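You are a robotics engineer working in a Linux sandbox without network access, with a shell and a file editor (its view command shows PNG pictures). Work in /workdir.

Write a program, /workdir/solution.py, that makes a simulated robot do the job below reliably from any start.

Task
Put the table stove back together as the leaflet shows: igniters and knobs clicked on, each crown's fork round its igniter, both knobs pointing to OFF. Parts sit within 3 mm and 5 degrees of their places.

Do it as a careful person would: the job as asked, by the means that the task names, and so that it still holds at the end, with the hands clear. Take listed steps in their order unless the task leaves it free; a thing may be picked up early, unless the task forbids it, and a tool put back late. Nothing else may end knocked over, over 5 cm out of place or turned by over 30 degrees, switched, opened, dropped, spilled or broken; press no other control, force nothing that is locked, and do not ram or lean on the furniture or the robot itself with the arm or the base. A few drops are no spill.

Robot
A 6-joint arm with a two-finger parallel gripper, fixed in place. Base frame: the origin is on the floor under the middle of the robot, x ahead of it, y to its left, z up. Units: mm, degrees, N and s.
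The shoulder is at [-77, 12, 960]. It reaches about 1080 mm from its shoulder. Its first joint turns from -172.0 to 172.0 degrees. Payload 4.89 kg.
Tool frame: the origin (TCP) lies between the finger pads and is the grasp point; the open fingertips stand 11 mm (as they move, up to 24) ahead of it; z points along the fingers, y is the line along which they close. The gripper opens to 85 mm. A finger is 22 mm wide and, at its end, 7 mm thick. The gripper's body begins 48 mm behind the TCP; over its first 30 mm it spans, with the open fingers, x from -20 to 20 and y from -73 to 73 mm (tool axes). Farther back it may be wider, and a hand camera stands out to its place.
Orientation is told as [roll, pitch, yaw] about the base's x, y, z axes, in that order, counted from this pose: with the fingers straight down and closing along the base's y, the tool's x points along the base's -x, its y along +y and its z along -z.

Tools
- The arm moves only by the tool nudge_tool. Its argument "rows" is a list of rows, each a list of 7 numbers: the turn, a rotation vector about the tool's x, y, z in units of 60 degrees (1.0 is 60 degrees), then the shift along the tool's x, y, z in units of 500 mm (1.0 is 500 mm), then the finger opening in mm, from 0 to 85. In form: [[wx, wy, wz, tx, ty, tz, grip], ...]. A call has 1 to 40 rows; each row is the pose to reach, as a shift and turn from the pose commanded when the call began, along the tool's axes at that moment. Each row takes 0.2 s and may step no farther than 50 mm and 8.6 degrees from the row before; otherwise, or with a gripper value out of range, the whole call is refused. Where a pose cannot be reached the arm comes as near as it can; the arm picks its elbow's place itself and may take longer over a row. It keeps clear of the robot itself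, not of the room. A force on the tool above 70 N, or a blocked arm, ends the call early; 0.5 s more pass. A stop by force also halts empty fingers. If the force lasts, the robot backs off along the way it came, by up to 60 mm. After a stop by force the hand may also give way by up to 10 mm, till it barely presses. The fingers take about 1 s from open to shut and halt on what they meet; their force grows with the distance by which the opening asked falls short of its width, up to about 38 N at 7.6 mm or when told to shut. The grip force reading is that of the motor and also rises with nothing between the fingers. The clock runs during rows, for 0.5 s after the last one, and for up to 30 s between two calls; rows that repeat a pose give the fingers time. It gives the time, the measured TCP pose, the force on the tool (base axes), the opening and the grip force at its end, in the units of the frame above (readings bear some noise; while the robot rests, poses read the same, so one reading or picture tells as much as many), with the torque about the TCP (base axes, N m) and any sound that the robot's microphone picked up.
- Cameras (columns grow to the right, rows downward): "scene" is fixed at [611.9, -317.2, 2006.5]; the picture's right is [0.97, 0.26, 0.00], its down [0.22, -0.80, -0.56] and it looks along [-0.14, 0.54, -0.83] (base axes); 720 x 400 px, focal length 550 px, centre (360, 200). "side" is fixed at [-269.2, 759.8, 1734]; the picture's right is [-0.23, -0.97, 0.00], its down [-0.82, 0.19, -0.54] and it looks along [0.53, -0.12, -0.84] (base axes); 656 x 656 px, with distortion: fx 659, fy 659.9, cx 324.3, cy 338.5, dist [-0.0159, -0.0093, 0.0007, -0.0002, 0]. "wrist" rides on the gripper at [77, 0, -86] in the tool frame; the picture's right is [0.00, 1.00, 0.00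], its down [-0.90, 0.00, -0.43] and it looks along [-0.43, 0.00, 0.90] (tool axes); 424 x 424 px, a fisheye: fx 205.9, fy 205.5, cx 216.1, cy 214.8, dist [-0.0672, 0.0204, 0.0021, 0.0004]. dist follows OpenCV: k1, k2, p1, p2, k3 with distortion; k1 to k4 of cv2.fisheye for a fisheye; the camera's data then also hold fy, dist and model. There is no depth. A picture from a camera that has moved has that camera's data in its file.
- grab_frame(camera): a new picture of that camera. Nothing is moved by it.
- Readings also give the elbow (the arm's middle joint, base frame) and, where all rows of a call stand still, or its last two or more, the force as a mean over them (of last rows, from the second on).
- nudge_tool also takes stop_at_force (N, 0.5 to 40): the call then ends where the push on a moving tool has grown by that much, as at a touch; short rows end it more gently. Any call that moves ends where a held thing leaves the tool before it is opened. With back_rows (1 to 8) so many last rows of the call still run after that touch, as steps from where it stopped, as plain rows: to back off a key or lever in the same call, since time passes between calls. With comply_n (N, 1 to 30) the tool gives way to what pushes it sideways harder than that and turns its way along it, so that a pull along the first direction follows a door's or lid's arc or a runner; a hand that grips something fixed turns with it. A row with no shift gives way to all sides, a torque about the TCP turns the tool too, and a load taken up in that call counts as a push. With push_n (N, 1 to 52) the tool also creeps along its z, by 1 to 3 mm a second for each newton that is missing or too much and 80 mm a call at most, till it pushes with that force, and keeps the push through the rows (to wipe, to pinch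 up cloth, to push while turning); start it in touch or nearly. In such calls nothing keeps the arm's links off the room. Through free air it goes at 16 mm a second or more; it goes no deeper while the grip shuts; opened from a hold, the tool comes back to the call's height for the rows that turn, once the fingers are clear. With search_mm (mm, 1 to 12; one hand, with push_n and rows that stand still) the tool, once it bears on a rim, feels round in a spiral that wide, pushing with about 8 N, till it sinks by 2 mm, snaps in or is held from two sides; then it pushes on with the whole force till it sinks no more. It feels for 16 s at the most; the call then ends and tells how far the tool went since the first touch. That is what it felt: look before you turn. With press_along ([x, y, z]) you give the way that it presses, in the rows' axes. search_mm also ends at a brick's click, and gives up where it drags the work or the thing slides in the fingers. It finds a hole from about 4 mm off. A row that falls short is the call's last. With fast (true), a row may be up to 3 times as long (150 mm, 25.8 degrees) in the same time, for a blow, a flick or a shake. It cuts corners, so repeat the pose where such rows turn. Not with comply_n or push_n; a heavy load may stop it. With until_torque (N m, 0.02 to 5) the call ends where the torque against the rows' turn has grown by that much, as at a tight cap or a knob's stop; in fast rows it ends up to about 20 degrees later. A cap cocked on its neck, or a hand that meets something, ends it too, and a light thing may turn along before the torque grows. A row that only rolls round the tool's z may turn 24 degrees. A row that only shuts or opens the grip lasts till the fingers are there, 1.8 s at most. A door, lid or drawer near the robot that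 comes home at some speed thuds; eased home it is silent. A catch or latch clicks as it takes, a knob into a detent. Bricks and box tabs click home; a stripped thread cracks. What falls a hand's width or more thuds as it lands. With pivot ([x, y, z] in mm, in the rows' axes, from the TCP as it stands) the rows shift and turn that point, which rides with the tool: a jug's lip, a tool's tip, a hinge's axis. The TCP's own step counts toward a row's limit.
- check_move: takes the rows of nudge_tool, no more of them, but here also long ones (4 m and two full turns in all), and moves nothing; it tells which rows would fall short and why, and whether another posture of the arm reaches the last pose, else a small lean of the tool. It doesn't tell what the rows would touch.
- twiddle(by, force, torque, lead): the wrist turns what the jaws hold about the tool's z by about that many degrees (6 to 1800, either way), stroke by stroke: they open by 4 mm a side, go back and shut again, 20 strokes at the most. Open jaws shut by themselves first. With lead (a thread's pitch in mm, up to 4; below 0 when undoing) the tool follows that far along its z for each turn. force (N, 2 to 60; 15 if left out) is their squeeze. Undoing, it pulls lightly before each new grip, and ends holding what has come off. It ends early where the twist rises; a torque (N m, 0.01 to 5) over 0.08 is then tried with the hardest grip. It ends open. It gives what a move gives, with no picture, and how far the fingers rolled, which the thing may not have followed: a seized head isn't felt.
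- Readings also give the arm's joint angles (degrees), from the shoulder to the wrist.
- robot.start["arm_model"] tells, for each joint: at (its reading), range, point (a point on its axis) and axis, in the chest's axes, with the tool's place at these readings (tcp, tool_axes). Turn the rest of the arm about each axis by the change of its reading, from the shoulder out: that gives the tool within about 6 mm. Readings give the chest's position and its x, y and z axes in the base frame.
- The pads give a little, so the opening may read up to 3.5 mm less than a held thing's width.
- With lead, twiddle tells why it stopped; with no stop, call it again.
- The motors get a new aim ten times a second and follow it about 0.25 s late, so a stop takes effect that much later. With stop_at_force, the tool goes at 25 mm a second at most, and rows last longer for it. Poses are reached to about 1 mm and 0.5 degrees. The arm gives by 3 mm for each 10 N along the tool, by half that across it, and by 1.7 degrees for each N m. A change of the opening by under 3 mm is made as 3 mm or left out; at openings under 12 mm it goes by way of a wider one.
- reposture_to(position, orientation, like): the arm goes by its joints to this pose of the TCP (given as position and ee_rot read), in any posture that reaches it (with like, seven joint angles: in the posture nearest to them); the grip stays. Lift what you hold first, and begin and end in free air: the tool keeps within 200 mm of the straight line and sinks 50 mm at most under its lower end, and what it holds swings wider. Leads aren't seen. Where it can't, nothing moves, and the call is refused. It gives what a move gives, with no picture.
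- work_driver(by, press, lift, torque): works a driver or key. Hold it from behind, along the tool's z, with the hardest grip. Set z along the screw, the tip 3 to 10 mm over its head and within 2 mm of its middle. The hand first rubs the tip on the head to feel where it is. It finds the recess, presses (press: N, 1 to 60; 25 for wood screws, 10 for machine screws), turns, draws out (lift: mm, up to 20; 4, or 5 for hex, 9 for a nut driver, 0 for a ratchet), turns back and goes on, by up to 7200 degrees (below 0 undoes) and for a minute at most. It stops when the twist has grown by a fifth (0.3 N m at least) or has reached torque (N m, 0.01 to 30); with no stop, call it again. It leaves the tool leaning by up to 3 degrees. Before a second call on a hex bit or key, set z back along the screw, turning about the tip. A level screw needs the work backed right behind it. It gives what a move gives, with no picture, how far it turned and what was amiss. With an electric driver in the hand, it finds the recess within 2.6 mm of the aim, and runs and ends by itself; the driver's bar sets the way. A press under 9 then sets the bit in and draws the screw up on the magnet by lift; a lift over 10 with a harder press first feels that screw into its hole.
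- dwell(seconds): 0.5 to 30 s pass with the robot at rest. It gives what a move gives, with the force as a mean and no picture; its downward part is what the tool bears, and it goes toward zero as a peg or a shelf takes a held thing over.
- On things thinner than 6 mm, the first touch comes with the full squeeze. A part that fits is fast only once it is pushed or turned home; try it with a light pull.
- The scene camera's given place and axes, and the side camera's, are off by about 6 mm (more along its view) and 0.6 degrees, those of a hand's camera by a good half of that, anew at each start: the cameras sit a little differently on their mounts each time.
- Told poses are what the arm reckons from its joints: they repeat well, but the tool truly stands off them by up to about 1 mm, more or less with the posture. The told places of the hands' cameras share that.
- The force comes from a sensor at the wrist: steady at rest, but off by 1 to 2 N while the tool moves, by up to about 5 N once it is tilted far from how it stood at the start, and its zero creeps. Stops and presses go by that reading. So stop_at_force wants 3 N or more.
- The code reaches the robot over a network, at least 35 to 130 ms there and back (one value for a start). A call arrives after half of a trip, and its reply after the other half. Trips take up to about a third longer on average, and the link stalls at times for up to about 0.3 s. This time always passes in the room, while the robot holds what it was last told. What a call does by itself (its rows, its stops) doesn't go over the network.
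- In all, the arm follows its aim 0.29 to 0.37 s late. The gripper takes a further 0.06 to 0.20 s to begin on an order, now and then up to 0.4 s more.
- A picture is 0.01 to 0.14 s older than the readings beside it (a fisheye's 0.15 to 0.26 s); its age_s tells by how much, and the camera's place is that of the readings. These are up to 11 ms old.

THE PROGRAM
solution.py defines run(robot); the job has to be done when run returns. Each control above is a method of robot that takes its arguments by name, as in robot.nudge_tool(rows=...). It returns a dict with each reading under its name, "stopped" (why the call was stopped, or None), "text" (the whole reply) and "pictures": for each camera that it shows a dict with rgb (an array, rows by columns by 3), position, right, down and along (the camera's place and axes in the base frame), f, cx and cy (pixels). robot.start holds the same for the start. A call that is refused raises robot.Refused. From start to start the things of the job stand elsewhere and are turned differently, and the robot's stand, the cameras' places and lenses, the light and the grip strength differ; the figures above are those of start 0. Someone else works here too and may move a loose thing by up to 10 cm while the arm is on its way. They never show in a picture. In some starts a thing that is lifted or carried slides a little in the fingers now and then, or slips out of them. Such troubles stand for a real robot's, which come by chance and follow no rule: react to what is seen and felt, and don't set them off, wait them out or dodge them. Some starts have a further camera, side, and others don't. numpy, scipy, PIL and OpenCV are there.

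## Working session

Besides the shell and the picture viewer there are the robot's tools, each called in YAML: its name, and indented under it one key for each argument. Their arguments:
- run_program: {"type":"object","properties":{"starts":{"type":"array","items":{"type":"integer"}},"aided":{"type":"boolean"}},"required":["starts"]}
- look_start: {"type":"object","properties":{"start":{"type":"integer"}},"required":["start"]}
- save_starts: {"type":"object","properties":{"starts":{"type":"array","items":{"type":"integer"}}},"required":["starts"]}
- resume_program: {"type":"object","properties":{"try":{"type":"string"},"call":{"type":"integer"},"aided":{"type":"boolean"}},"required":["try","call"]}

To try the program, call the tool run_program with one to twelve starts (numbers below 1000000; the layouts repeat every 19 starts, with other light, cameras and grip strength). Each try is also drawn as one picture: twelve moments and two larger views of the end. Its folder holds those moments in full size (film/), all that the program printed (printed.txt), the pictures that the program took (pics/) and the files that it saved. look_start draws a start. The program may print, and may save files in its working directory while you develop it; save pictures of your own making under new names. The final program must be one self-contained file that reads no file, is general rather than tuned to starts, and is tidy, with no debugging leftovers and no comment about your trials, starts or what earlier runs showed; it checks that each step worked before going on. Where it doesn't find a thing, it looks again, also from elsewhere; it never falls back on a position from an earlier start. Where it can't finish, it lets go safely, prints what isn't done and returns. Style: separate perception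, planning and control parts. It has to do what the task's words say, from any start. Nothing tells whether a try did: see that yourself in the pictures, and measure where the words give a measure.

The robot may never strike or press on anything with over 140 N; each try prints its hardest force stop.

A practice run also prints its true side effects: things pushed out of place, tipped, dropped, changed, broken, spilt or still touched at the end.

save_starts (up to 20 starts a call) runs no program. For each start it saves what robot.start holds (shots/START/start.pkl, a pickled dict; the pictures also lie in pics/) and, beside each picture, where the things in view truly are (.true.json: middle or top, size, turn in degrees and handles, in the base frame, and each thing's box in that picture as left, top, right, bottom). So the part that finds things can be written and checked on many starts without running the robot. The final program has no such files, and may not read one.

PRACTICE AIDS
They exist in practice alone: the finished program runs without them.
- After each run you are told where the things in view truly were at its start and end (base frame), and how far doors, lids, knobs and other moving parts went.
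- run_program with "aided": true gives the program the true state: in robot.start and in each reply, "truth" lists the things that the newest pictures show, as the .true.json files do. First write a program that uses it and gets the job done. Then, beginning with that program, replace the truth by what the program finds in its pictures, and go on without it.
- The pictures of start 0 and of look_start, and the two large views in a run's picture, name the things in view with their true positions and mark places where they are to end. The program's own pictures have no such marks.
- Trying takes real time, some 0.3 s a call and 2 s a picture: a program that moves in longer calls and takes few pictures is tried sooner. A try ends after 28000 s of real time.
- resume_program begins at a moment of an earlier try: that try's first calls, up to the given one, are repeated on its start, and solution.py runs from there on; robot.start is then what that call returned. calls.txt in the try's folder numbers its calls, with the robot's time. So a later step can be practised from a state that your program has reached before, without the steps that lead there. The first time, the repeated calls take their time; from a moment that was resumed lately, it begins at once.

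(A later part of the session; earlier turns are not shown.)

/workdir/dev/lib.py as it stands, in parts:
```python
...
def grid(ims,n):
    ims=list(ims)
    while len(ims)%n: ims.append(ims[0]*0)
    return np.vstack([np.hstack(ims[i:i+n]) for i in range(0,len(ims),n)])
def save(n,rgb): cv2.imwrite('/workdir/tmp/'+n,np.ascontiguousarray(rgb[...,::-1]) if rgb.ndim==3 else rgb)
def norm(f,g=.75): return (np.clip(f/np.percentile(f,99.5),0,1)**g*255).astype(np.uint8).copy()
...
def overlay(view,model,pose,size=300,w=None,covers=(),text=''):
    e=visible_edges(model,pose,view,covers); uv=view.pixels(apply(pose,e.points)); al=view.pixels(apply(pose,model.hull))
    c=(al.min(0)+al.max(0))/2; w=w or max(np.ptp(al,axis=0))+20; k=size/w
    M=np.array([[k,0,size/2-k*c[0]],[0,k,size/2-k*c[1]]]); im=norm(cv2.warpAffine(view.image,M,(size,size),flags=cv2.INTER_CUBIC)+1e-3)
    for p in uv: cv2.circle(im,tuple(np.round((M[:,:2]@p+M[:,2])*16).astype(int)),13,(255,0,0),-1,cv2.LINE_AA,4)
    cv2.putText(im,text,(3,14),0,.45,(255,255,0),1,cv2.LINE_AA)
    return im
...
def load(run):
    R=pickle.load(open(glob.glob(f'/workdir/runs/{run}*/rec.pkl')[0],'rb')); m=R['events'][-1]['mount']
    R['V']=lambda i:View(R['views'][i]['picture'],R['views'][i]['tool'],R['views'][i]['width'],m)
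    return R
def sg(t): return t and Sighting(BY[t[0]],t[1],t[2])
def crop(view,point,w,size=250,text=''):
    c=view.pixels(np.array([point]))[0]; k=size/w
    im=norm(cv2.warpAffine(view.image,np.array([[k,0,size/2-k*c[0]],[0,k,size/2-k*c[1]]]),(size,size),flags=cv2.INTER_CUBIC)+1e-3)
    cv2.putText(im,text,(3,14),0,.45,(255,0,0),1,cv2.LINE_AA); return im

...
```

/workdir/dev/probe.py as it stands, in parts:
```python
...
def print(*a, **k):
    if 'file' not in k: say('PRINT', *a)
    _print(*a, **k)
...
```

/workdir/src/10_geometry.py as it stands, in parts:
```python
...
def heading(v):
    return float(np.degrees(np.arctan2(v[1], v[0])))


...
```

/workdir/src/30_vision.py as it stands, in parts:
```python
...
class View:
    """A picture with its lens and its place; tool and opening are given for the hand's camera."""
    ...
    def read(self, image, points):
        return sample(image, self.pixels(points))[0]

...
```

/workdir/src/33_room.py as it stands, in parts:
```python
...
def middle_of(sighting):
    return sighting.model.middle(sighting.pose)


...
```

```bash
cd /workdir && cat src/60_job.py; cat dev/lib.py; cat dev/ed.py
```

```text
# ======================================================================================
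# Control: the job
# ======================================================================================

# Scores at which a sighting is believed at once, where nothing better is found, and where the hand
# has just left the part. The igniter is white on pale ground, so less is asked of it.
SURE, LIKELY, FAINT = 0.42, 0.3, 0.17
MOVES_PER_PART = 16

# How far a part may have slid down the fingers without the hand's camera showing it.
UNSEEN_SLIDE = 6.0


class Finder:
    """Moves the hand's camera about to find the stove and its parts."""

    def __init__(self, arm, planner, room):
        self.arm, self.planner, self.room = arm, planner, room

    def places_to_seek_stove(self):
        pictures = self.arm.robot.start["pictures"]
        views = [View(picture) for name, picture in pictures.items() if name != "wrist"]
        yield from (pose[:3, 3] for pose in stove_guesses(views)[:3])
        for azimuth in (45, 10, 80, -25, 115, -60):
            yield apply(turn(z=azimuth), [600, 0, USUAL_STOVE_TOP])

    def find_stove(self):
        """Finds the stove, and by it the exact place of the camera on the hand."""
        for place in self.places_to_seek_stove():
            with suppress(Setback):
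                view = self.arm.look_from(self.planner.stove_viewpoint(place))
                self.room.stove = spot_stove(view)
                if self.room.stove is None:
                    continue
                views = [view] + [self.arm.look_from(pose) for pose in self.planner.calibration_viewpoints()]
                result = calibrate(self.room.stove, views)
                if result:
                    self.room.stove, self.arm.mount = result
                    return
        raise GaveUp("the stove was not found")

    def check_stove(self, view):
        """Corrects the stove's pose by a view of it; tells whether it still stood where it was."""
        room, held = self.room, self.arm.held
        covers = room.covers()[1:] + ([(held.model, view.tool @ held.pose)] if held else [])
        result = fit(STOVE, room.stove, [view], [0.7, 0.7, 0.2, 0.02, 0.02, 0.15], (4, 3, 2, 1.5), covers)
        if result.support[0] > 0.3:
            room.stove = result.pose
            return True
        stove = spot_stove(self.arm.look_from(self.planner.stove_viewpoint(room.stove[:3, 3])))
        if stove is not None and gap(stove, room.stove)[0] > 4:
            room.stove = shift(*stove[:2, 3], room.top) @ turn(z=heading(stove[:3, 0]))
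        return False

    def views_from(self, poses):
        self.arm.opening = FULL_OPENING
        return self.arm.look_from_all(poses)

    def close_views(self, hint, distance=100):
        poses = self.planner.close_viewpoints(hint, distance)
        return self.views_from(sorted(poses, key=lambda pose: gap(self.arm.aim, pose)[1]))

    def survey(self, tier, also_stove=True):
        """Looks over the whole table for the parts that aren't fitted yet."""
        room = self.room
        views = self.views_from(self.planner.survey_viewpoints(tier))
        if room.mats is None:
            room.mats = spot_mats(views, room.row_frame(), room.stove)
        if room.leaflet is None:
            room.leaflet = spot_leaflet(views, room.row_frame(), room.stove)
        wanted, room.loose = [job.model for job in room.unfitted()], []
        room.loose = [sighting for level, has_floor in levels(room)[:None if also_stove else 1]
                      for sighting in spot_parts(wanted, views, room, level, has_floor)]

    def examine(self, hint, views):
        """The part at the hint, or else the best of its kind round about."""
        if len(views) < 2:
            return hint._replace(score=0.0)
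        inspection = Inspection(hint.model, views, self.room)
        sighting = inspection.near(hint, 20)
        if hint.score == PLACED and sighting.score > FAINT and apart(sighting, hint) < 20 and hint.model is IGNITER:
            return sighting._replace(score=max(sighting.score, SURE))
        return sighting if sighting.score >= SURE else ranked([sighting, inspection.near(hint, 130)])[0]

    def inspect(self, hint):
        """Looks closely for a part, and from more sides where in doubt; gives the sighting and the views."""
        views = self.close_views(hint)
        sighting = self.examine(hint, views)
        if sighting.score < SURE and hint.score > 0.45:
            wide = self.views_from(self.planner.wide_viewpoints(hint))
            sighting = ranked([sighting, self.examine(hint, wide)])[0]
        if sighting.score > FAINT and apart(sighting, hint) > 25:
            views = self.close_views(sighting)
            sighting = self.examine(sighting, views)
        return sighting, views

    def locate(self, model):
        """A loose part of this kind and the views that show it; looks from new places while none is sure."""
        room, doubtful = self.room, []
        for tier in (0, 1, 2, None):
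            for hint in room.hints(model):
                sighting, views = self.inspect(hint)
                room.forget(hint)
                if sighting.score >= SURE:
                    room.note(sighting._replace(score=max(hint.score, sighting.score)))
                    return sighting, views
                if sighting.score > LIKELY:
                    doubtful.append((sighting, views))
            if doubtful and tier in (2, None):
                sighting, views = max(doubtful, key=lambda pair: pair[0].score)
                room.note(sighting)
                return sighting, views
            room.upset |= tier != 0 and not doubtful
            if tier is not None:
                self.survey(tier)
        raise GaveUp(f"no {model.name} was found")

    def right_way_round(self, igniter, views):
        """The igniter with its z axis pointing away from the end that has the socket."""
        if is_lying(igniter.pose):
            views = [self.arm.look_from(pose) for pose in self.planner.end_viewpoints(igniter)]
            foot, top = (socket_darkness(igniter.pose, view) for view in views)
            wrong = top > foot
        else:
            socket_up = np.mean([socket_darkness(igniter.pose, view) for view in views]) > 0.39
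            wrong = socket_up == (tilt_of(igniter.pose) < 90)
        return igniter._replace(pose=IGNITER.end_for_end(igniter.pose)) if wrong else igniter

    def is_in_place(self, job, views):
        sighting = Inspection(job.model, views, self.room).on_seat(job)
        return sighting.score > 0.2 and self.room.is_seated(job, sighting)


class Assembler:
    """Fits the parts one after the other."""

    def __init__(self, robot):
        self.room = Room(np.add(robot.start["chest position"], robot.start["arm_model"]["point"][0]))
        self.planner = Planner(self.room)
        self.arm = Arm(robot, self.planner)
        self.finder = Finder(self.arm, self.planner, self.room)
        self.pressed_home = set()

    def close_on(self, tool, grasp, approach):
        """Lowers the open fingers round a part and shuts them; tells what is amiss, if anything."""
        arm = self.arm
        arm.move([backed(tool, approach)])
        if not arm.feel(tool, 4):
            if gap(arm.pose, tool)[0] > 3.5:
                return "met something beside"
            arm.move([backed(arm.aim, 0.7)])
        arm.grip(0)
        if not -4 < arm.width - grasp.width < 2.5:
            arm.grip(grasp.opening)
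            return "not closed on"
        return None

    def pick(self, sighting, grasp, views):
        arm, room, model = self.arm, self.room, sighting.model
        tips = apply(sighting.pose @ grasp.tool, hand_points(grasp.opening))[:, 2].min()
        approach = apply(sighting.pose, model.hull)[:, 2].max() + 12 - tips
        arm.opening = grasp.opening
        view = arm.look_from(backed(sighting.pose @ grasp.tool, approach))
        if fit(model, sighting.pose, [view], [1] * 6, (3, 2), room.covers()).support[0] < min(0.2, sighting.score / 3):
            room.misses.append((sighting, sighting.pose @ grasp.tool))
            raise Setback(f"the {model.name} is no longer where it was seen")
        tool = Inspection(model, views + [view], room).refined(sighting.pose) @ grasp.tool
        trouble = self.close_on(tool, grasp, approach)
        if trouble:
            room.misses.append((sighting, tool))
            arm.move([backed(arm.aim, approach)], 10)
            raise Setback(f"the fingers have {trouble} the {model.name}")
        miss = untwist(inverse(arm.pose) @ tool)
        arm.held = Hold(model, shift(miss[0], 0, miss[2]) @ inverse(grasp.tool), grasp.width)
        room.forget(sighting)
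        room.misses.clear()
        arm.move([backed(arm.aim, approach)], 8)

    def release(self):
        """Lets go of the held part and draws the hand back; gives the part as it was let go."""
        sighting = self.arm.carried
        self.arm.let_go(round(self.arm.held.width) + 7)
        self.arm.move([backed(self.arm.aim, 30)], 8)
        return sighting

    def hand_at(self, goals):
        """The hand's pose that brings the held part to one of the goals."""
        tool, _ = self.planner.placing(self.arm.held, goals, self.room.things())
        if tool is None:
            raise Setback(f"the {self.arm.held.model.name} can't be set down as it is held")
        return tool

    def put_down(self, goals):
        tool = self.hand_at(goals)
        self.arm.travel(raised(tool, 10))
        self.arm.aim = self.arm.pose
        self.arm.feel(raised(tool, -6), 3, step=2)
        self.room.note(self.release())

    def check_hold(self, view):
        self.arm.held = self.arm.held._replace(pose=spot_held(self.arm.held, view))

    def hand_at_seat(self, job):
        """The hand's pose that seats the held part, turned as little as can be from how it is now."""
        seat, held = self.room.seat(job).pose, self.arm.held.pose
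        spin = heading((inverse(seat) @ self.arm.pose @ held)[:3, 0])
        if job.model.symmetry:
            spin -= wrap(spin, job.model.symmetry)
        return seat @ turn(z=spin) @ inverse(held)

    def insert(self, job):
        """Brings the held part down on its seat and presses it home; tells whether it went in."""
        arm, seating = self.arm, SEATINGS[job.model]
        tool, hover = self.hand_at(self.planner.seats(job)), seating.depth + 6
        for offset in ((0, 0, 0), (0, 0, 0), (1.5, 0, 2.5), (-1.5, 0, -2.5), (0, 1.5, 0), (0, -1.5, 0)):
            view = arm.look_from(raised(tool, hover))
            self.check_hold(view)
            if not self.finder.check_stove(view):
                tool = self.hand_at(self.planner.seats(job))
                continue
            tool = self.hand_at_seat(job)
            aim = tool @ arm.held.pose @ shift(*offset[:2]) @ turn(z=offset[2]) @ inverse(arm.held.pose)
            arm.move([raised(aim, hover)])
            arm.clicked = False
            arm.feel(raised(aim, -3), 4, step=2)
            slack = seating.slack
            if arm.pose[2, 3] - tool[2, 3] > slack and arm.search(10, 4):
                slack += UNSEEN_SLIDE
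            if arm.pose[2, 3] - tool[2, 3] < slack and (not seating.clicks or self.press_home()):
                return True
            arm.aim = arm.pose
            arm.move([raised(arm.aim, max(3, tool[2, 3] + hover - arm.aim[2, 3]))], 5)
        return False

    def press_home(self):
        arm = self.arm
        if not arm.clicked:
            arm.feel(raised(arm.aim, -22), 24, step=1.5)
        if not arm.clicked:
            arm.search(28, 3)
        return arm.clicked

    def check_seat(self, job):
        """Tells whether the part is seen on its seat; if not, it counts as loose again."""
        seat = self.room.seat(job)
        if self.finder.is_in_place(job, self.finder.close_views(seat, distance=70)):
            return True
        self.room.note(seat)
        return False

    def advance(self, job):
        """Makes one move with a part; tells whether that has fitted it."""
        sighting, views = self.finder.locate(job.model)
        if self.room.is_seated(job, sighting) and (job in self.pressed_home or not SEATINGS[job.model].clicks):
            self.room.forget(sighting)
            return True
        if job.model is IGNITER and (not is_lying(sighting.pose) or self.planner.shows_both_ends(sighting)):
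            sighting = self.finder.right_way_round(sighting, views)
        plan = self.planner.plan(job, sighting)
        if plan.grasp is None:
            raise GaveUp(f"the {job.model.name} is out of reach")
        self.pressed_home.discard(job)
        self.pick(sighting, plan.grasp, views)
        if not plan.seats:
            self.put_down(plan.goals)
            return False
        if not self.insert(job):
            raise Setback("it would not go in")
        self.pressed_home.add(job)
        self.release()
        return self.check_seat(job)

    def empty_hand(self, job):
        if self.arm.held:
            self.put_down(self.planner.aside(job, self.arm.carried))

    def fit_part(self, job):
        for _ in range(MOVES_PER_PART):
            try:
                self.empty_hand(job)
                if self.advance(job):
                    self.room.fitted.append(job)
                    return
            except Setback as setback:
                print(f"{job.name}: {setback}")
                if isinstance(setback, Slip):
                    self.room.note_fall(setback.model, setback.point)
        raise GaveUp(f"the {job.name} could not be fitted")

    def recheck(self):
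        """Looks over the parts that lie on top; those that are out of place count as loose again."""
        for job in JOBS:
            if job.model in (*CAPS, SUPPORT, KNOB):
                self.room.fitted.remove(job)
                if self.check_seat(job):
                    self.room.fitted.append(job)

    def assemble(self):
        self.finder.find_stove()
        self.finder.survey(0, also_stove=False)
        for job in JOBS:
            self.fit_part(job)
        self.recheck()
        for job in self.room.unfitted():
            self.fit_part(job)

    def withdraw(self):
        """Sets down what is still held, and lifts the empty hand clear."""
        arm = self.arm
        if arm.held:
            with suppress(Setback):
                self.empty_hand(self.room.unfitted()[0])
        if arm.held:
            with suppress(Setback):
                arm.feel(raised(arm.aim, -250), 4)
            arm.let_go(round(arm.width) + 10)
        arm.move([self.planner.within_reach(raised(arm.aim, max(0, self.room.top + 220 - arm.aim[2, 3])))], 20)


def run(robot):
    assembler = Assembler(robot)
    try:
        assembler.assemble()
        print("The stove is assembled.")
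    except GaveUp as trouble:
        print(f"Stopped, as {trouble}. Not fitted: {', '.join(job.name for job in assembler.room.unfitted())}.")
    assembler.withdraw()
import glob, json, pickle, sys, time, os, re
for f in sorted(glob.glob('/workdir/src/*.py')): exec(compile(open(f).read(),f,'exec'))
np.set_printoptions(precision=2,suppress=True,linewidth=220)
def grid(ims,n):
    ims=list(ims)
    while len(ims)%n: ims.append(ims[0]*0)
    return np.vstack([np.hstack(ims[i:i+n]) for i in range(0,len(ims),n)])
def save(n,rgb): cv2.imwrite('/workdir/tmp/'+n,np.ascontiguousarray(rgb[...,::-1]) if rgb.ndim==3 else rgb)
def norm(f,g=.75): return (np.clip(f/np.percentile(f,99.5),0,1)**g*255).astype(np.uint8).copy()
def recs(s): return pickle.load(open(glob.glob(f'/workdir/runs/*_start{s}/recs.pkl')[0],'rb'))
def rview(r,mount=NOMINAL_MOUNT):
    p=r['pictures']['wrist']; T=frame(p['position'],p['along'],p['right'])@inverse(NOMINAL_MOUNT)
    w=85
    if isinstance(r['tag'],tuple): t=r['tag'][1]; w=min(85,int(min(t['size'][:2])+16)) if t['size'][0]<100 else 36
    return View(p,T,w,mount)
def overlay(view,model,pose,size=300,w=None,covers=(),text=''):
    e=visible_edges(model,pose,view,covers); uv=view.pixels(apply(pose,e.points)); al=view.pixels(apply(pose,model.hull))
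    c=(al.min(0)+al.max(0))/2; w=w or max(np.ptp(al,axis=0))+20; k=size/w
    M=np.array([[k,0,size/2-k*c[0]],[0,k,size/2-k*c[1]]]); im=norm(cv2.warpAffine(view.image,M,(size,size),flags=cv2.INTER_CUBIC)+1e-3)
    for p in uv: cv2.circle(im,tuple(np.round((M[:,:2]@p+M[:,2])*16).astype(int)),13,(255,0,0),-1,cv2.LINE_AA,4)
    cv2.putText(im,text,(3,14),0,.45,(255,255,0),1,cv2.LINE_AA)
    return im
def truth_stove(R):
    st=[t for t in R[0]['truth'] if t['name']=='table stove'][0]; return shift(*st['centre'][:2],800)@turn(z=st['yaw'])
ALL=[IGNITER,RING,TUBE,SUPPORT,KNOB]+CROWNS+CAPS; BY={m.name:m for m in ALL}
def load(run):
    R=pickle.load(open(glob.glob(f'/workdir/runs/{run}*/rec.pkl')[0],'rb')); m=R['events'][-1]['mount']
    R['V']=lambda i:View(R['views'][i]['picture'],R['views'][i]['tool'],R['views'][i]['width'],m)
    return R
def sg(t): return t and Sighting(BY[t[0]],t[1],t[2])
def crop(view,point,w,size=250,text=''):
    c=view.pixels(np.array([point]))[0]; k=size/w
    im=norm(cv2.warpAffine(view.image,np.array([[k,0,size/2-k*c[0]],[0,k,size/2-k*c[1]]]),(size,size),flags=cv2.INTER_CUBIC)+1e-3)
    cv2.putText(im,text,(3,14),0,.45,(255,0,0),1,cv2.LINE_AA); return im

def room_at(e):
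    room=Room(np.array([60,0,960.])); room.stove=e['stove']; room.mats=e.get('mats'); room.leaflet=e.get('leaflet'); room.upset=e.get('upset',False)
    room.loose=[sg(x) for x in e.get('others',[])]; room.fitted=[j for j in JOBS if j.name in e['jobs']] if 'jobs' in e else JOBS[:e['fitted']]
    return room
def sub(f,a,b,n=1):
    f='/workdir/src/'+[x for x in __import__('os').listdir('/workdir/src') if x.startswith(f)][0]
    s=open(f).read(); assert s.count(a)>=1,(f,a); open(f,'w').write(s.replace(a,b) if n==0 else s.replace(a,b,n))
def between(f,a,b,new):
    f='/workdir/src/'+[x for x in __import__('os').listdir('/workdir/src') if x.startswith(f)][0]
    s=open(f).read(); i=s.index(a); j=s.index(b,i+1) if b else len(s); open(f,'w').write(s[:i]+new+s[j:])
```

```bash
cd /workdir && cat dev/probe.py; cat dev/t14.py; cat dev/t8.py; ls dev runs
```

```text
# ---------------------------------------------------------------- dev probe
import pickle, time, traceback
np.set_printoptions(precision=1, suppress=True, linewidth=220)
LOG = open('log.txt', 'w'); REC = {'views': [], 'events': []}; ST = {'n': 0, 'truth': [], 'asm': None}
TRUE = {'large crown': 'large burner crown', 'small crown': 'small burner crown', 'large cap': 'large burner cap', 'small cap': 'small burner cap', 'knob': 'stove knob'}
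def say(*a): print(f"[{ST['n']} t{ST['asm'].arm.reading['t']:.0f}]", *a, file=LOG, flush=True)
def loc(p):
    S = ST['asm'].room.stove
    return np.round(p if S is None else apply(inverse(S), p), 1)
def versus(s):
    M = s.model; c = apply(s.pose, (M.hull.min(0) * [1, 1, 0] + M.hull.max(0)) / 2)
    T = [t for t in ST['truth'] if t['name'] == TRUE.get(M.name, M.name)]
    out = f"{M.name} at {loc(c)} tilt {tilt_of(s.pose):.0f} score {s.score:.2f}"
    if T:
        t = min(T, key=lambda t: np.linalg.norm(c - t['centre'])); out += f" ERR {c - t['centre']} truetilt {t['tilt']}"
        if M.symmetry: out += f" dyaw {wrap(heading(s.pose[:3, 0]) - t['yaw'], M.symmetry):.1f}"
        if is_lying(s.pose): out += f" axisdot {(np.array(t['centre']) - c) @ s.pose[:3, 2]:.1f}"
    return out
def hook(cls, name, after=None, before=None):
    old = getattr(cls, name)
    def new(self, *a, **k):
        pre = before(self, *a, **k) if before else None
        r = old(self, *a, **k)
        if after: after(self, r, pre, *a, **k)
        return r
    setattr(cls, name, new)
class Spy:
    def __init__(s, r): s.r = r; s.start = r.start; s.Refused = r.Refused
    def nudge_tool(s, **k):
        ST['n'] += 1; r = s.r.nudge_tool(**k)
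        extra = [l for l in r['text'].split('\n') if l and not l.startswith(('chest', 'elbow', 'joint', 't:', 'force', 'mean force', 'position', 'ee_rot', 'moment', 'grip_width', 'finger_force'))]
        if extra: say('   call', {a: b for a, b in k.items() if a not in ('rows', 'press_along')}, loc(np.array(r['position'])), 'F', r['force'], 'w', r['grip_width'], ' | '.join(extra).replace("; the commanded pose now lies on the row's line, as far along as the tool got", '').replace('the force on the tool changed by as much as was asked', 'F')[:260])
        return r
    def grab_frame(s, **k):
        ST['n'] += 1; r = s.r.grab_frame(**k); ST['truth'] = r.get('truth', []); ST['pic'] = r['pictures'][k['camera']]; return r
def _look(self, v, pre):
    v.index = len(REC['views']); REC['views'].append(dict(picture=ST['pic'], tool=v.tool, width=self.width, truth=ST['truth'], call=ST['n']))
hook(Arm, 'look', _look)
def ev(kind, **k):
    a = ST['asm']; REC['events'].append(dict(kind=kind, stove=a.room.stove, mount=a.arm.mount, mats=a.room.mats, leaflet=a.room.leaflet, upset=a.room.upset, others=[pk(x) for x in a.room.loose], jobs=[j.name for j in a.room.fitted], fitted=len(a.room.fitted), call=ST['n'], last=len(REC['views']) - 1, **k))
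pk = lambda s: s and (s.model.name, s.pose, s[2])
hook(Finder, 'find_stove', lambda s, r, p: say('stove', untwist(s.room.stove), 'mount', untwist(inverse(NOMINAL_MOUNT) @ s.arm.mount)))
hook(Finder, 'survey', lambda s, r, p, tier, **k: (say('survey', tier, len(s.room.loose), 'mats', s.room.mats is not None, 'leaflet', s.room.leaflet is not None), ev('survey', loose=[pk(x) for x in s.room.loose])))
hook(Finder, 'examine', lambda s, r, p, hint, views: (say('examine', [v.index for v in views], f'hint {hint.score:.2f}', versus(r) if r.score > .15 else f'NONE {loc(middle_of(hint))}', f'{time.process_time() - p:.0f}s'), ev('examine', hint=pk(hint), views=[v.index for v in views], result=pk(r))), lambda *a: time.process_time())
hook(Finder, 'right_way_round', lambda s, r, p, g, views: (say('ends', versus(r)), ev('ends', sighting=pk(g), result=pk(r))))
def _plan(s, r, p, job, g):
    if r.grasp is None: return say('NO PLAN')
    T = g.pose @ r.grasp.tool; say(f"plan seats={r.seats} cost {r.cost:.1f} graspcost {r.grasp.cost:.1f} open {r.grasp.opening} lean {angle_between(T[:3, 2], -UP):.0f} posture {np.array(s.posture(T))} took {time.process_time() - p:.1f}")
hook(Planner, 'plan', _plan, lambda *a: time.process_time())
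hook(Assembler, 'pick', lambda s, r, p, g, grasp, views: (say('picked', s.arm.width), ev('pick', sighting=pk(g), held=pk(s.arm.held))))
def _hold(s, r, p, v):
    d = inverse(v.tool) @ v.tool @ s.arm.held.pose; m = s.arm.held.model
    say('hold', v.index, 'moved', m.middle(d) - m.middle(p), Rotation.from_matrix(d[:3, :3] @ p[:3, :3].T).as_rotvec(degrees=True), versus(Sighting(m, v.tool @ d, 1))); ev('hold', before=p, held=pk(s.arm.held))
hook(Assembler, 'check_hold', _hold, lambda s, v: s.arm.held.pose)
hook(Finder, 'check_stove', lambda s, r, p, v: (not r or gap(p, s.room.stove)[0] > .8) and say('stovefit', r, untwist(inverse(p) @ s.room.stove)), lambda s, v: s.room.stove)
hook(Assembler, 'insert', lambda s, r, p, job: say('inserted', r, untwist(inverse(s.room.stove @ job.seat) @ s.arm.pose @ s.arm.held.pose)[:3]))
hook(Assembler, 'put_down', lambda s, r, p, goals: say('put down', versus(s.room.loose[-1])))
hook(Assembler, 'fit_part', None, lambda s, job: say('=====', job.name))
hook(Assembler, 'check_seat', lambda s, r, p, job: (say('SEATED' if r else 'NOT SEATED', versus(ST['polished'])), ev('seat', ok=r, result=pk(ST['polished']))))
hook(Inspection, 'on_seat', lambda s, r, p, job: ST.update(polished=r))
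hook(Assembler, '__init__', lambda s, r, p, robot: ST.update(asm=s))
_sd = socket_darkness
def socket_darkness(pose, view):
    r = _sd(pose, view); say(f'darkness {r:.2f}'); return r
_print = print
def print(*a, **k):
    if 'file' not in k: say('PRINT', *a)
    _print(*a, **k)
_run = run
def run(robot):
    try: _run(Spy(robot))
    except Exception: say(traceback.format_exc()); _print(traceback.format_exc()[-600:])
    finally:
        pickle.dump(REC, open('rec.pkl', 'wb'))
__name__='x'; exec(open('t2.py').read())
sv={**pickle.load(open('survey27.pkl','rb')),**pickle.load(open('survey37.pkl','rb'))}
for s in eval(sys.argv[1]):
    R=recs(s); T=things(R); m,S=cal[s]; room=Room(np.array([60,0,960.])); room.stove=S; room.mats,room.leaflet,L=sv[s]; room.loose=[sg(x) for x in L]; P=Planner(room)
    out=[]; t0=time.time()
    for job in JOBS:
        if not room.hints(job.model): out.append('MISSING'); continue
        g=room.hints(job.model)[0]; room.forget(g)
        t=min(T,key=lambda t:np.linalg.norm(middle_of(g)-t['centre']))
        if t['tilt'] in (0,90): g=g._replace(pose=job.model.settled(g.pose,room.table+(8 if t['foot_top_z'][0]>744 else 0)))
        room.note(g); p=P.plan(job,g)
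        if p.grasp is None: out.append(job.model.name[-5:]+':NONE')
        else: out.append(f"{job.model.name[-4:]}:{p.cost:.0f}/{angle_between((g.pose@p.grasp.tool)[:3,2],-UP):.0f}{'' if p.seats else '*'}")
        room.forget(g); room.fitted.append(job)
    print(s,' '.join(out),round(time.time()-t0))
__name__='x'; exec(open('t2.py').read())
W=[j.model for j in JOBS]; rows={}; out={}
for s in eval(sys.argv[1]):
    R=recs(s); m,S=cal[s]; V=[rview(r,m) for r in [R[1]]+R[8:12]]; T=things(R); t0=time.time()
    room=Room(np.array([60,0,960.])); room.stove=S; room.mats=spot_mats(V,room.row_frame(),S); room.leaflet=spot_leaflet(V,room.row_frame(),S)
    room.loose=F=spot_parts(W,V,room,*levels(room)[0]); line=[]
    out[s]=(room.mats,room.leaflet,[(f.model.name,f.pose,f.score) for f in F])
    for name,M in NAMES.items():
        own=[f for f in F if f.model is M]; ok=[any(t['name']==name and np.linalg.norm(middle_of(f)-t['centre'])<13 for t in T) for f in own]; n=W.count(M)
        tr=min([f.score for f,o in zip(own,ok) if o]+[1]); fa=max([f.score for f,o in zip(own,ok) if not o]+[0])
        if sum(ok[:n])<n or tr-fa<.1 or tr<.4: line.append(name+':'+' '.join(f"{'T' if o else 'f'}{f.score:.2f}" for f,o in zip(own,ok)))
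    print(s,room.mats is not None,room.leaflet is not None,round(time.time()-t0),' | '.join(line))
    for k in range(12,len(R),3):
        t=R[k]['tag'][1]
        if t['name'] not in NAMES or (s,k)==(31,12): continue
        M=NAMES[t['name']]; V=[rview(r,m) for r in R[k:k+3]]; t0=time.time()
        hint=min(room.hints(M),key=lambda h:np.linalg.norm(middle_of(h)-t['centre']))
        f=Inspection(M,V[:2],room).near(hint,20); dt=time.time()-t0; g=Inspection(M,V,room).refined(f.pose)
        cen=lambda p:apply(p,(M.hull.min(0)*[1,1,0]+M.hull.max(0)*[1,1,0]+[0,0,M.height])/2)
        e=cen(g)-t['centre']; tl=min(tilt_of(g),180-tilt_of(g)); y=wrap(heading(g[:3,0])-t['yaw'],M.symmetry) if M.symmetry else 0
        d=np.linalg.norm(cen(f.pose)-cen(g))
        rows.setdefault(M.name,[]).append([*e,tl-t['tilt'],y,f.score,d,dt])
        if np.abs(e).max()>(3.5 if M is IGNITER else 2.2) or abs(tl-t['tilt'])>3 or abs(y)>2.5 or d>1 or f.score<.45: print('   ',s,k,M.name,t['tilt'],np.array(rows[M.name][-1]))
for n,a in rows.items(): a=np.array(a); print(n,len(a),'mean',a.mean(0)[:5],'sd',a.std(0)[:5],'score',a[:,5].min().round(2),'t',a[:,7].max().round(1))
pickle.dump(out,open(f'survey{s}.pkl','wb'))
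dev:
base.py
base2.py
c1.py
c2.py
c3.py
cal.pkl
cand0.pkl
cand1.pkl
close.pkl
core0.py
e1.py
e2.py
e3.py
e4.py
e5.py
e6.py
e7.py
e8.py
e9.py
ed.py
feat.pkl
ig0.pkl
ig1.pkl
ig1.py
ig10.py
ig11.py
ig2.py
ig3.py
ig4.py
ig5.py
ig6.py
ig7.py
ig8.py
ig9.py
igc.pkl
igf.pkl
igs0.pkl
igs1.pkl
leaf.py
lib.py
m1.npy
m1.py
m2.py
m3.py
m4.py
m5.py
probe.py
rows.pkl
src_017
survey.pkl
survey27.pkl
survey37.pkl
t1.py
t10.py
t11.py
t12.py
t13.py
t14.py
t15.py
t16.py
t17.py
t18.py
t19.py
t2.py
t20.py
t21.py
t22.py
t23.py
t24.py
t25.py
t26.py
t27.py
t28.py
t29.py
t3.py
t30.py
t31.py
t32.py
t33.py
t34.py
t35.py
t36.py
t37.py
t38.py
t39.py
t4.py
t40.py
t5.py
t6.py
t7.py
t8.py
t9.py
v8.py
viz.py

runs:
002_start0
003_start0
004_start0
005_start0
006_start0
007_start0
008_start0
009_start0
010_start0
011_start19
011_start20
011_start21
011_start22
012_start23
012_start24
012_start25
012_start26
012_start27
012_start28
012_start29
012_start30
013_start31
013_start32
013_start33
013_start34
013_start35
013_start36
013_start37
014_start38
015_start39
015_start41
015_start45
015_start48
016_start41
016_start48
017_start57
017_start59
017_start61
017_start64
017_start67
017_start68
018_start62
018_start63
018_start65
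018_start66
018_start69
018_start70
019_start71
019_start72
019_start73
019_start74
019_start75
019_start80
019_start83
019_start88
```

```bash
cd /workdir && cp -r src dev/src_019 && grep -n "knob" -A12 runs/019_start72/log.txt | sed -n 1,60p | cut -c1-420; echo; grep -n "crown" runs/019_start80/log.txt | cut -c1-250
```

```text
126:[388 t894] ===== large burner's knob
127:[393 t903] examine [97, 98] hint 0.70 knob at [ 227.  -169.6  -41.7] tilt 15 score 0.76 ERR [ 0.2 -0.1  0. ] truetilt 15 dyaw -1.6 14s
128-[393 t903] plan seats=True cost 2.8 graspcost 0.0 open 28 lean 15 posture [138.3 -12.7] took 0.1
129-[395 t919]    call {'stop_at_force': 8} [ 231.8 -182.5   19.8] F [-0.2, -1.2, 0.2] w 28.5 out of reach, approached as far as the arm can: row 10 (row 10: the arm would meet the robot's body; short by 5.0 mm and 0.0 degrees)
130-[397 t922]    call {} [ 231.8 -182.5   19.8] F [-0.1, -1.4, 0.3] w 28.5 out of reach, approached as far as the arm can: row 1 (row 1: the arm would meet the robot's body; short by 5.0 mm and 2.0 degrees)
131-[398 t923]    call {'stop_at_force': 4} [ 231.5 -182.7   18.8] F [0.0, -1.4, 0.2] w 28.5 out of reach, approached as far as the arm can: row 2 (row 2: the arm would meet the robot's body; short by 5.0 mm and 0.0 degrees)
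132:[399 t926] PRINT large burner's knob: the fingers have met something beside the knob
133:[404 t934] examine [100, 101] hint 0.76 knob at [ 226.9 -169.6  -41.9] tilt 15 score 0.66 ERR [ 0.2 -0.  -0.2] truetilt 15 dyaw -0.9 18s
134-[404 t934] plan seats=True cost 5.3 graspcost 0.3 open 28 lean 20 posture [113.4 163.8] took 0.1
135-[405 t934]    call {} [ 230.9 -181.6   60.4] F [0.0, -0.7, 0.0] w 27.5 out of reach, approached as far as the arm can: row 13 (row 13: the arm would meet the robot's body; short by 1.0 mm and 4.0 degrees)
136:[406 t957] PRINT large burner's knob: the hand has met something on its way
137:[410 t967] examine [102, 103] hint 0.76 knob at [ 226.8 -169.7  -41.8] tilt 15 score 0.64 ERR [ 0.1  0.1 -0.1] truetilt 15 dyaw -0.8 16s
138-[410 t967] plan seats=True cost 5.3 graspcost 0.3 open 28 lean 20 posture [111.4 164.2] took 0.1
139-[412 t988]    call {} [ 230.4 -182.5   60.9] F [-0.3, -1.3, -0.4] w 28.5 out of reach, approached as far as the arm can: row 7 (row 7: the arm would meet the robot's body; short by 0.0 mm and 3.0 degrees)
140:[413 t991] PRINT large burner's knob: the hand has met something on its way
141:[417 t1000] examine [104, 105] hint 0.76 knob at [ 226.7 -169.9  -41.7] tilt 15 score 0.60 ERR [-0.   0.2  0. ] truetilt 15 dyaw -2.5 19s
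142-[417 t1000] plan seats=True cost 5.3 graspcost 0.3 open 28 lean 20 posture [110.2 162.4] took 0.1
143-[419 t1024]    call {} [ 230.8 -183.1   61.6] F [0.1, -1.5, -0.2] w 28.5 out of reach, approached as far as the arm can: row 6 (row 6: the arm would meet the robot's body; short by 0.0 mm and 5.0 degrees)
144:[420 t1027] PRINT large burner's knob: the hand has met something on its way
145:[424 t1036] examine [106, 107] hint 0.76 knob at [ 226.6 -169.9  -41.7] tilt 15 score 0.66 ERR [-0.1  0.3  0. ] truetilt 15 dyaw -1.5 20s
146-[424 t1036] plan seats=True cost 5.3 graspcost 0.3 open 28 lean 20 posture [109.5 163.6] took 0.1
147-[426 t1062]    call {} [ 230.7 -182.    61.4] F [-0.3, -1.5, 0.1] w 28.0 out of reach, approached as far as the arm can: row 6 (row 6: the arm would meet the robot's body; short by 0.0 mm and 6.0 degrees)
148:[427 t1065] PRINT large burner's knob: the hand has met something on its way
149:[431 t1073] examine [108, 109] hint 0.76 knob at [ 226.8 -170.   -41.7] tilt 15 score 0.64 ERR [-0.2  0.1  0. ] truetilt 15 dyaw -1.6 16s
150-[431 t1073] plan seats=True cost 5.3 graspcost 0.3 open 28 lean 20 posture [110.4 163.4] took 0.1
151-[433 t1095]    call {} [ 230.  -182.4   61.2] F [-0.1, -1.5, 0.0] w 27.5 out of reach, approached as far as the arm can: row 6 (row 6: the arm would meet the robot's body; short by 1.0 mm and 6.0 degrees)
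152:[434 t1098] PRINT large burner's knob: the hand has met something on its way
153:[438 t1107] examine [110, 111] hint 0.76 knob at [ 226.9 -169.9  -41.6] tilt 16 score 0.64 ERR [-0.1 -0.   0.1] truetilt 15 dyaw -2.0 14s
154-[438 t1107] plan seats=True cost 5.3 graspcost 0.3 open 28 lean 21 posture [108.6 163.1] took 0.1
155-[440 t1126]    call {} [ 229.9 -182.5   61.3] F [-0.1, -1.3, -0.3] w 28.5 out of reach, approached as far as the arm can: row 6 (row 6: the arm would meet the robot's body; short by 1.0 mm and 8.0 degrees)
156:[441 t1130] PRINT large burner's knob: the hand has met something on its way
157:[445 t1138] examine [112, 113] hint 0.76 knob at [ 226.8 -169.9  -41.7] tilt 15 score 0.64 ERR [-0.1  0.1 -0. ] truetilt 15 dyaw -1.6 14s
158-[445 t1138] plan seats=True cost 5.3 graspcost 0.3 open 28 lean 20 posture [110.6 163.4] took 0.1
159-[447 t1157]    call {} [ 229.9 -182.3   61.2] F [-0.4, -1.4, 0.1] w 27.5 out of reach, approached as far as the arm can: row 6 (row 6: the arm would meet the robot's body; short by 1.0 mm and 5.0 degrees)
160:[448 t1160] PRINT large burner's knob: the hand has met something on its way
161:[452 t1169] examine [114, 115] hint 0.76 knob at [ 227.  -169.8  -41.5] tilt 16 score 0.66 ERR [ 0.  -0.1  0.2] truetilt 15 dyaw -2.6 17s
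162-[452 t1169] plan seats=True cost 5.3 graspcost 0.3 open 28 lean 21 posture [107.1 162.7] took 0.1
163-[454 t1192]    call {} [ 230.4 -183.3   62.2] F [-0.2, -1.3, 0.1] w 28.5 out of reach, approached as far as the arm can: row 6 (row 6: the arm would meet the robot's body; short by 1.0 mm and 9.0 degrees)
164:[455 t1195] PRINT large burner's knob: the hand has met something on its way
165:[459 t1203] examine [116, 117] hint 0.76 knob at [ 227.  -169.8  -41.3] tilt 15 score 0.63 ERR [ 0.  -0.1  0.3] truetilt 15 dyaw -2.2 17s
166-[459 t1203] plan seats=True cost 5.3 graspcost 0.3 open 28 lean 20 posture [110.8 163.3] took 0.1
167-[461 t1226]    call {} [ 230.3 -182.5   61.2] F [0.0, -1.5, 0.1] w 28.5 out of reach, approached as far as the arm can: row 6 (row 6: the arm would meet the robot's body; short by 0.0 mm and 5.0 degrees)
168:[462 t1229] PRINT large burner's knob: the hand has met something on its way
169:[466 t1238] examine [118, 119] hint 0.76 knob at [ 226.7 -169.7  -41.6] tilt 15 score 0.64 ERR [0.1 0.2 0. ] truetilt 15 dyaw -1.7 16s
170-[466 t1238] plan seats=True cost 5.3 graspcost 0.3 open 28 lean 20 posture [109.2 163.5] took 0.1
171-[468 t1259]    call {} [ 230.4 -182.5   60.9] F [-0.6, -1.3, 0.4] w 28.0 out of reach, approached as far as the arm can: row 6 (row 6: the arm would meet the robot's body; short by 1.0 mm and 7.0 degrees)
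172:[469 t1262] PRINT large burner's knob: the hand has met something on its way
173:[473 t1270] examine [120, 121] hint 0.76 knob at [ 226.7 -169.8  -41.6] tilt 15 score 0.64 ERR [0.  0.2 0.1] truetilt 15 dyaw -1.1 16s
174-[473 t1270] plan seats=True cost 5.3 graspcost 0.3 open 28 lean 20 posture [110.3 163.8] took 0.1
175-[475 t1292]    call {} [ 230.5 -182.3   61. ] F [-0.8, -1.5, 0.0] w 27.5 out of reach, approached as far as the arm can: row 9 (row 9: the arm would meet the robot's body; short by 0.0 mm and 5.0 degrees)
176:[476 t1296] PRINT large burner's knob: the hand has met something on its way
177:[480 t1304] examine [122, 123] hint 0.76 knob at [ 226.9 -169.8  -41.7] tilt 15 score 0.66 ERR [ 0. -0.  0.] truetilt 15 dyaw -1.6 15s
178-[480 t1304] plan seats=True cost 5.3 graspcost 0.3 open 28 lean 20 posture [109.7 163.4] took 0.1
179-[482 t1324]    call {} [ 230.6 -182.5   60.8] F [0.1, -1.3, 0.3] w 28.5 out of reach, approached as far as the arm can: row 6 (row 6: the arm would meet the robot's body; short by 1.0 mm and 6.0 degrees)
180:[483 t1328] PRINT large burner's knob: the hand has met something on its way
181:[487 t1336] examine [124, 125] hint 0.76 knob at [ 226.7 -169.7  -41.7] tilt 15 score 0.63 ERR [ 0.1  0.2 -0. ] truetilt 15 dyaw -1.7 16s
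182-[487 t1336] plan seats=True cost 5.3 graspcost 0.3 open 28 lean 20 posture [110.7 163.5] took 0.1
183-[489 t1358]    call {} [ 231.  -182.1   61.2] F [-0.5, -1.4, 0.1] w 27.5 out of reach, approached as far as the arm can: row 7 (row 7: the arm would meet the robot's body; short by 0.0 mm and 4.0 degrees)
184:[490 t1361] PRINT large burner's knob: the hand has met something on its way
185:[494 t1369] examine [126, 127] hint 0.76 knob at [ 226.9 -169.9  -41.7] tilt 15 score 0.64 ERR [-0. -0. -0.] truetilt 15 dyaw -1.6 17s

95:[328 t756] ===== large burner's crown
96:[335 t768] examine [90, 91] hint 0.67 large crown at [-248.4   21.4  -41.9] tilt 0 score 0.52 ERR [ 9.6 -1.6 -0.1] truetilt 0 dyaw -97.6 23s
99:[348 t820] hold 93 moved [-0. -0. -0.] [ 0. -0.  0.] large crown at [-100.8   28.9   47.8] tilt 0 score 1.00 ERR [-8.9 -0.8 -0.4] truetilt 0 dyaw -100.1
102:[356 t834] SEATED large crown at [-99.5  29.3  26.9] tilt 0 score 0.46 ERR [-8.9 -0.7 -0.1] truetilt 0 dyaw -100.5
103:[356 t834] ===== small burner's crown
104:[361 t845] examine [96, 97] hint 0.65 small crown at [285.  -41.6 -42.1] tilt 0 score 0.63 ERR [-0.3  0.2 -0.2] truetilt 0 dyaw -0.5 11s
106:[364 t863] PRINT small burner's crown: the small crown is no longer where it was seen
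107:[369 t871] examine [99, 100] hint 0.65 small crown at [315.    8.9 -42.3] tilt 0 score 0.57 ERR [ 0.7 -0.4 -0.3] truetilt 0 dyaw -2.4 17s
108:[373 t894] examine [101, 102] hint 0.57 small crown at [314.6   9.2 -42.3] tilt 0 score 0.60 ERR [ 0.6  0.1 -0.3] truetilt 0 dyaw -0.2 11s
111:[384 t926] hold 104 moved [-0.  0.  0.] [0. 0. 0.] small crown at [100.7  25.9  48.6] tilt 0 score 1.00 ERR [ 0.2  0.2 -0.4] truetilt 0 dyaw 0.1
114:[392 t942] SEATED small crown at [99.6 26.1 26.9] tilt 0 score 0.51 ERR [-0.3  0.3  0. ] truetilt 0 dyaw 0.0
```

```bash
cd /workdir/dev && cat > u1.py <<'E'
exec(open('lib.py').read())
R=load('019_start80')
ims=[]
for e in R['events']:
    if e['kind']=='examine' and e['result'][0]=='large crown':
        print(e['views'],e['result'][2],heading(e['result'][1][:3,0]))
        for i in e['views']:
            v=R['V'](i); s=sg(e['result'])
            ims.append(crop(v,middle_of(s),130,360)); ims.append(overlay(v,s.model,s.pose,360,130))
    if e['kind']=='hold' and e['held'][0]=='large crown':
        v=R['V'](e['last']); h=e['held']; ims.append(crop(v,(v.tool@h[1])[:3,3],220,360)); ims.append(overlay(v,BY[h[0]],v.tool@h[1],360,220))
    if e['kind']=='seat' and e['result'][0]=='large crown':
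        for i in (e['last']-1,e['last']):
            v=R['V'](i); s=sg(e['result'])
            ims.append(crop(v,middle_of(s),150,360)); ims.append(overlay(v,s.model,s.pose,360,150))
save('u1.png',grid(ims,4))
E
python3 u1.py
```

```text
[90, 91] 0.5225326149249054 122.43631639278378
```

View /workdir/tmp/u1.png

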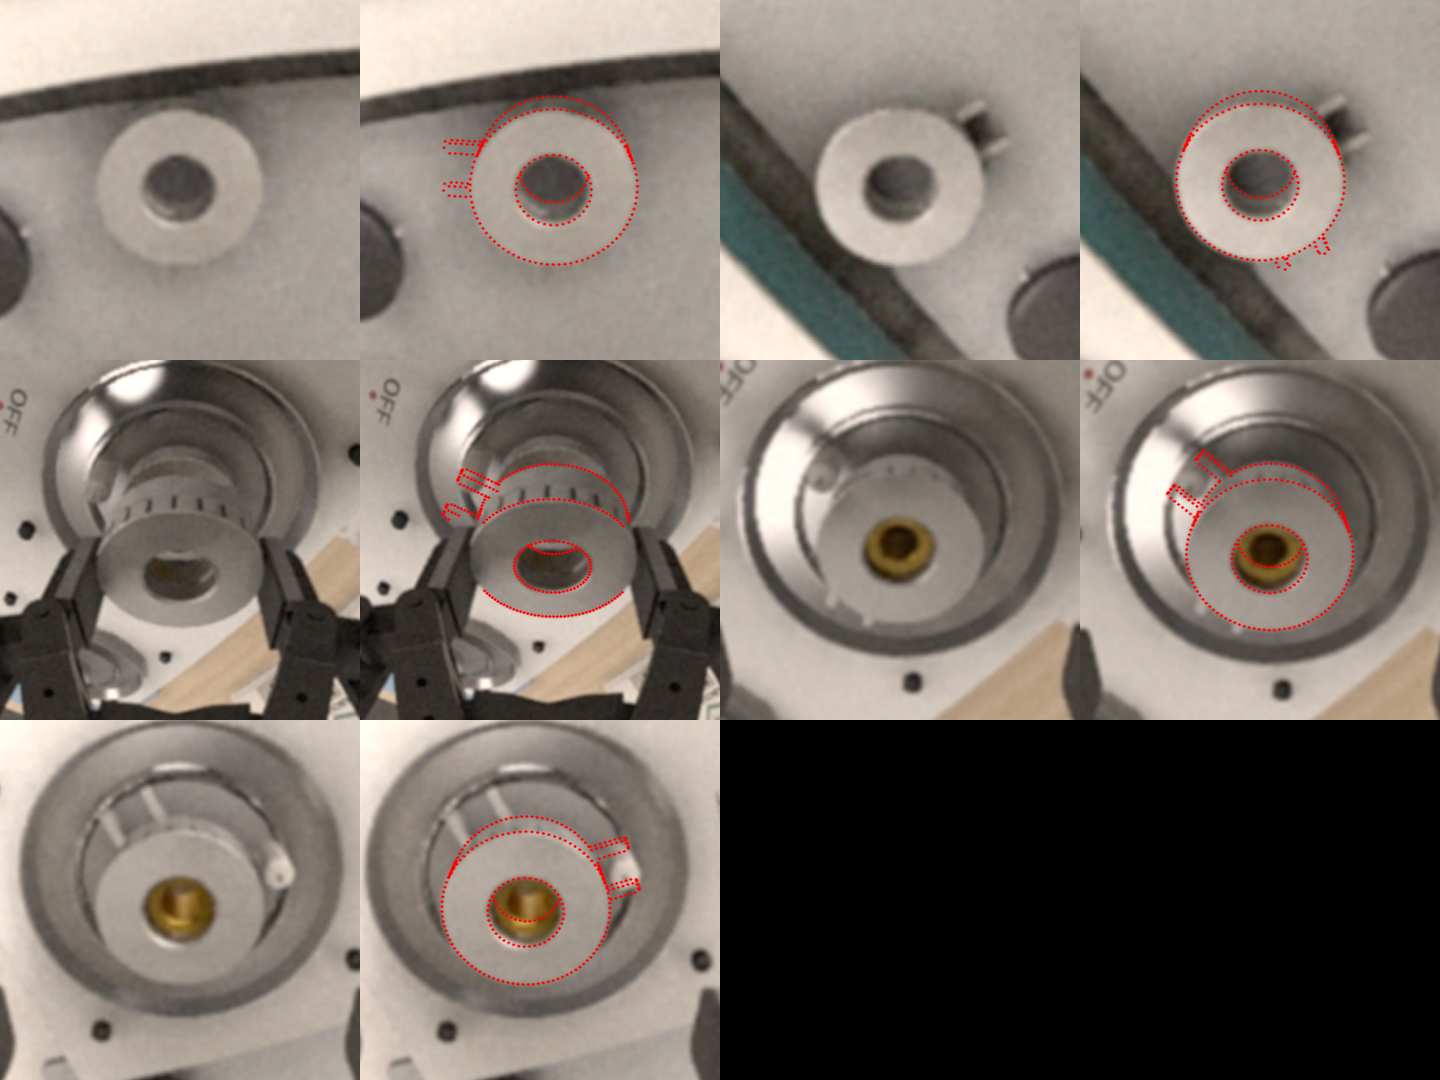

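```bash
cd /workdir/dev && cat t2.py && cat > u2.py <<'E'
__name__='x'; exec(open('t2.py').read())
import gc
D=[]
def slim(v): return dict(picture=v['picture'],tool=v['tool'],width=v['width'])
TR={'large crown':'large burner crown','small crown':'small burner crown','knob':'stove knob'}
for d in sorted(glob.glob('/workdir/runs/01[4-9]*/rec.pkl')):
    run=d.split('/')[-2]
    if run=='019_start88': continue
    R=pickle.load(open(d,'rb'))
    if not R['events']: continue
    m=R['events'][-1]['mount']
    for e in R['events']:
        if e['kind'] in('examine','seat') and e['result'] and e['result'][0] in TR and e['result'][2]>.3:
            ids=e['views'] if e['kind']=='examine' else [e['last']-1,e['last']]
            s=sg(e['result']); T=[t for t in R['views'][ids[-1]]['truth'] if t['name']==TR[e['result'][0]]]
            if not T: continue
            t=min(T,key=lambda t:np.linalg.norm(middle_of(s)-t['centre']))
            if np.linalg.norm(middle_of(s)-t['centre'])>20: continue
            D.append(dict(run=run,kind=e['kind'],views=[slim(R['views'][i]) for i in ids],mount=m,result=e['result'],truth=t,event={k:v for k,v in e.items()}))
    del R; gc.collect()
pickle.dump(D,open('turns.pkl','wb'))
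print(len(D))
for k in TR: print(k,[ (kind,sum(d['result'][0]==k and d['kind']==kind for d in D)) for kind in('examine','seat')])
ims=[]
for d in D:
    if 'crown' in d['result'][0] and d['kind']=='examine':
        s=sg(d['result'])
        for v in d['views'][:2]: ims.append(crop(View(v['picture'],v['tool'],v['width'],d['mount']),middle_of(s),110,150,d['run'][-2:]))
save('u2.png',grid(ims[:96],12))
E
python3 u2.py
```

```text
exec(open('lib.py').read())
cal=pickle.load(open('cal.pkl','rb'))
NAMES={'igniter':IGNITER,'drip ring':RING,'mixer tube':TUBE,'large burner crown':CROWNS[0],'small burner crown':CROWNS[1],'large burner cap':CAPS[0],'small burner cap':CAPS[1],'pan support':SUPPORT,'stove knob':KNOB}
def things(R):
    out=[]
    for r in R[:12]:
        for t in r['truth']:
            if t['name'] in NAMES and not any(u['name']==t['name'] and np.linalg.norm(np.subtract(u['centre'],t['centre']))<20 for u in out): out.append(t)
    return out
if __name__=='__main__':
  stats={}
  for s in range(19,38):
    R=recs(s); m,S=cal[s]; V=[rview(r,m) for r in [R[1]]+R[8:12]]; T=things(R); t0=time.time()
    O=[Overhead(v,v.eye,340,744,2.) for v in V]
    for name,M in NAMES.items():
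        c=sorted([(sc,i,M.middle(p)) for o in O for i in range(len(M.rests)) for sc,p in o.matches(M,i,4)],key=lambda x:-x[0])
        u=[]
        for x in c:
            if not any(np.linalg.norm(x[2][:2]-y[2][:2])<10 and x[1]==y[1] for y in u): u.append(x)
        for t in T:
            if t['name']!=name: continue
            ri=int(t['tilt']>45); uu=[x for x in u if x[1]==ri]
            k=[i for i,x in enumerate(uu) if np.linalg.norm(x[2][:2]-t['centre'][:2])<12]
            stats.setdefault((name,ri),[]).append((k[0],round(uu[k[0]][0],2)) if k else (99,s))
  print(time.time()-t0)
  for k,v in stats.items(): print(k,len(v),'worst ranks',sorted(v)[::-1][:7],'low',sorted(x[1] for x in v)[:5])
204
large crown [('examine', 21), ('seat', 21)]
small crown [('examine', 25), ('seat', 21)]
knob [('examine', 56), ('seat', 60)]
```

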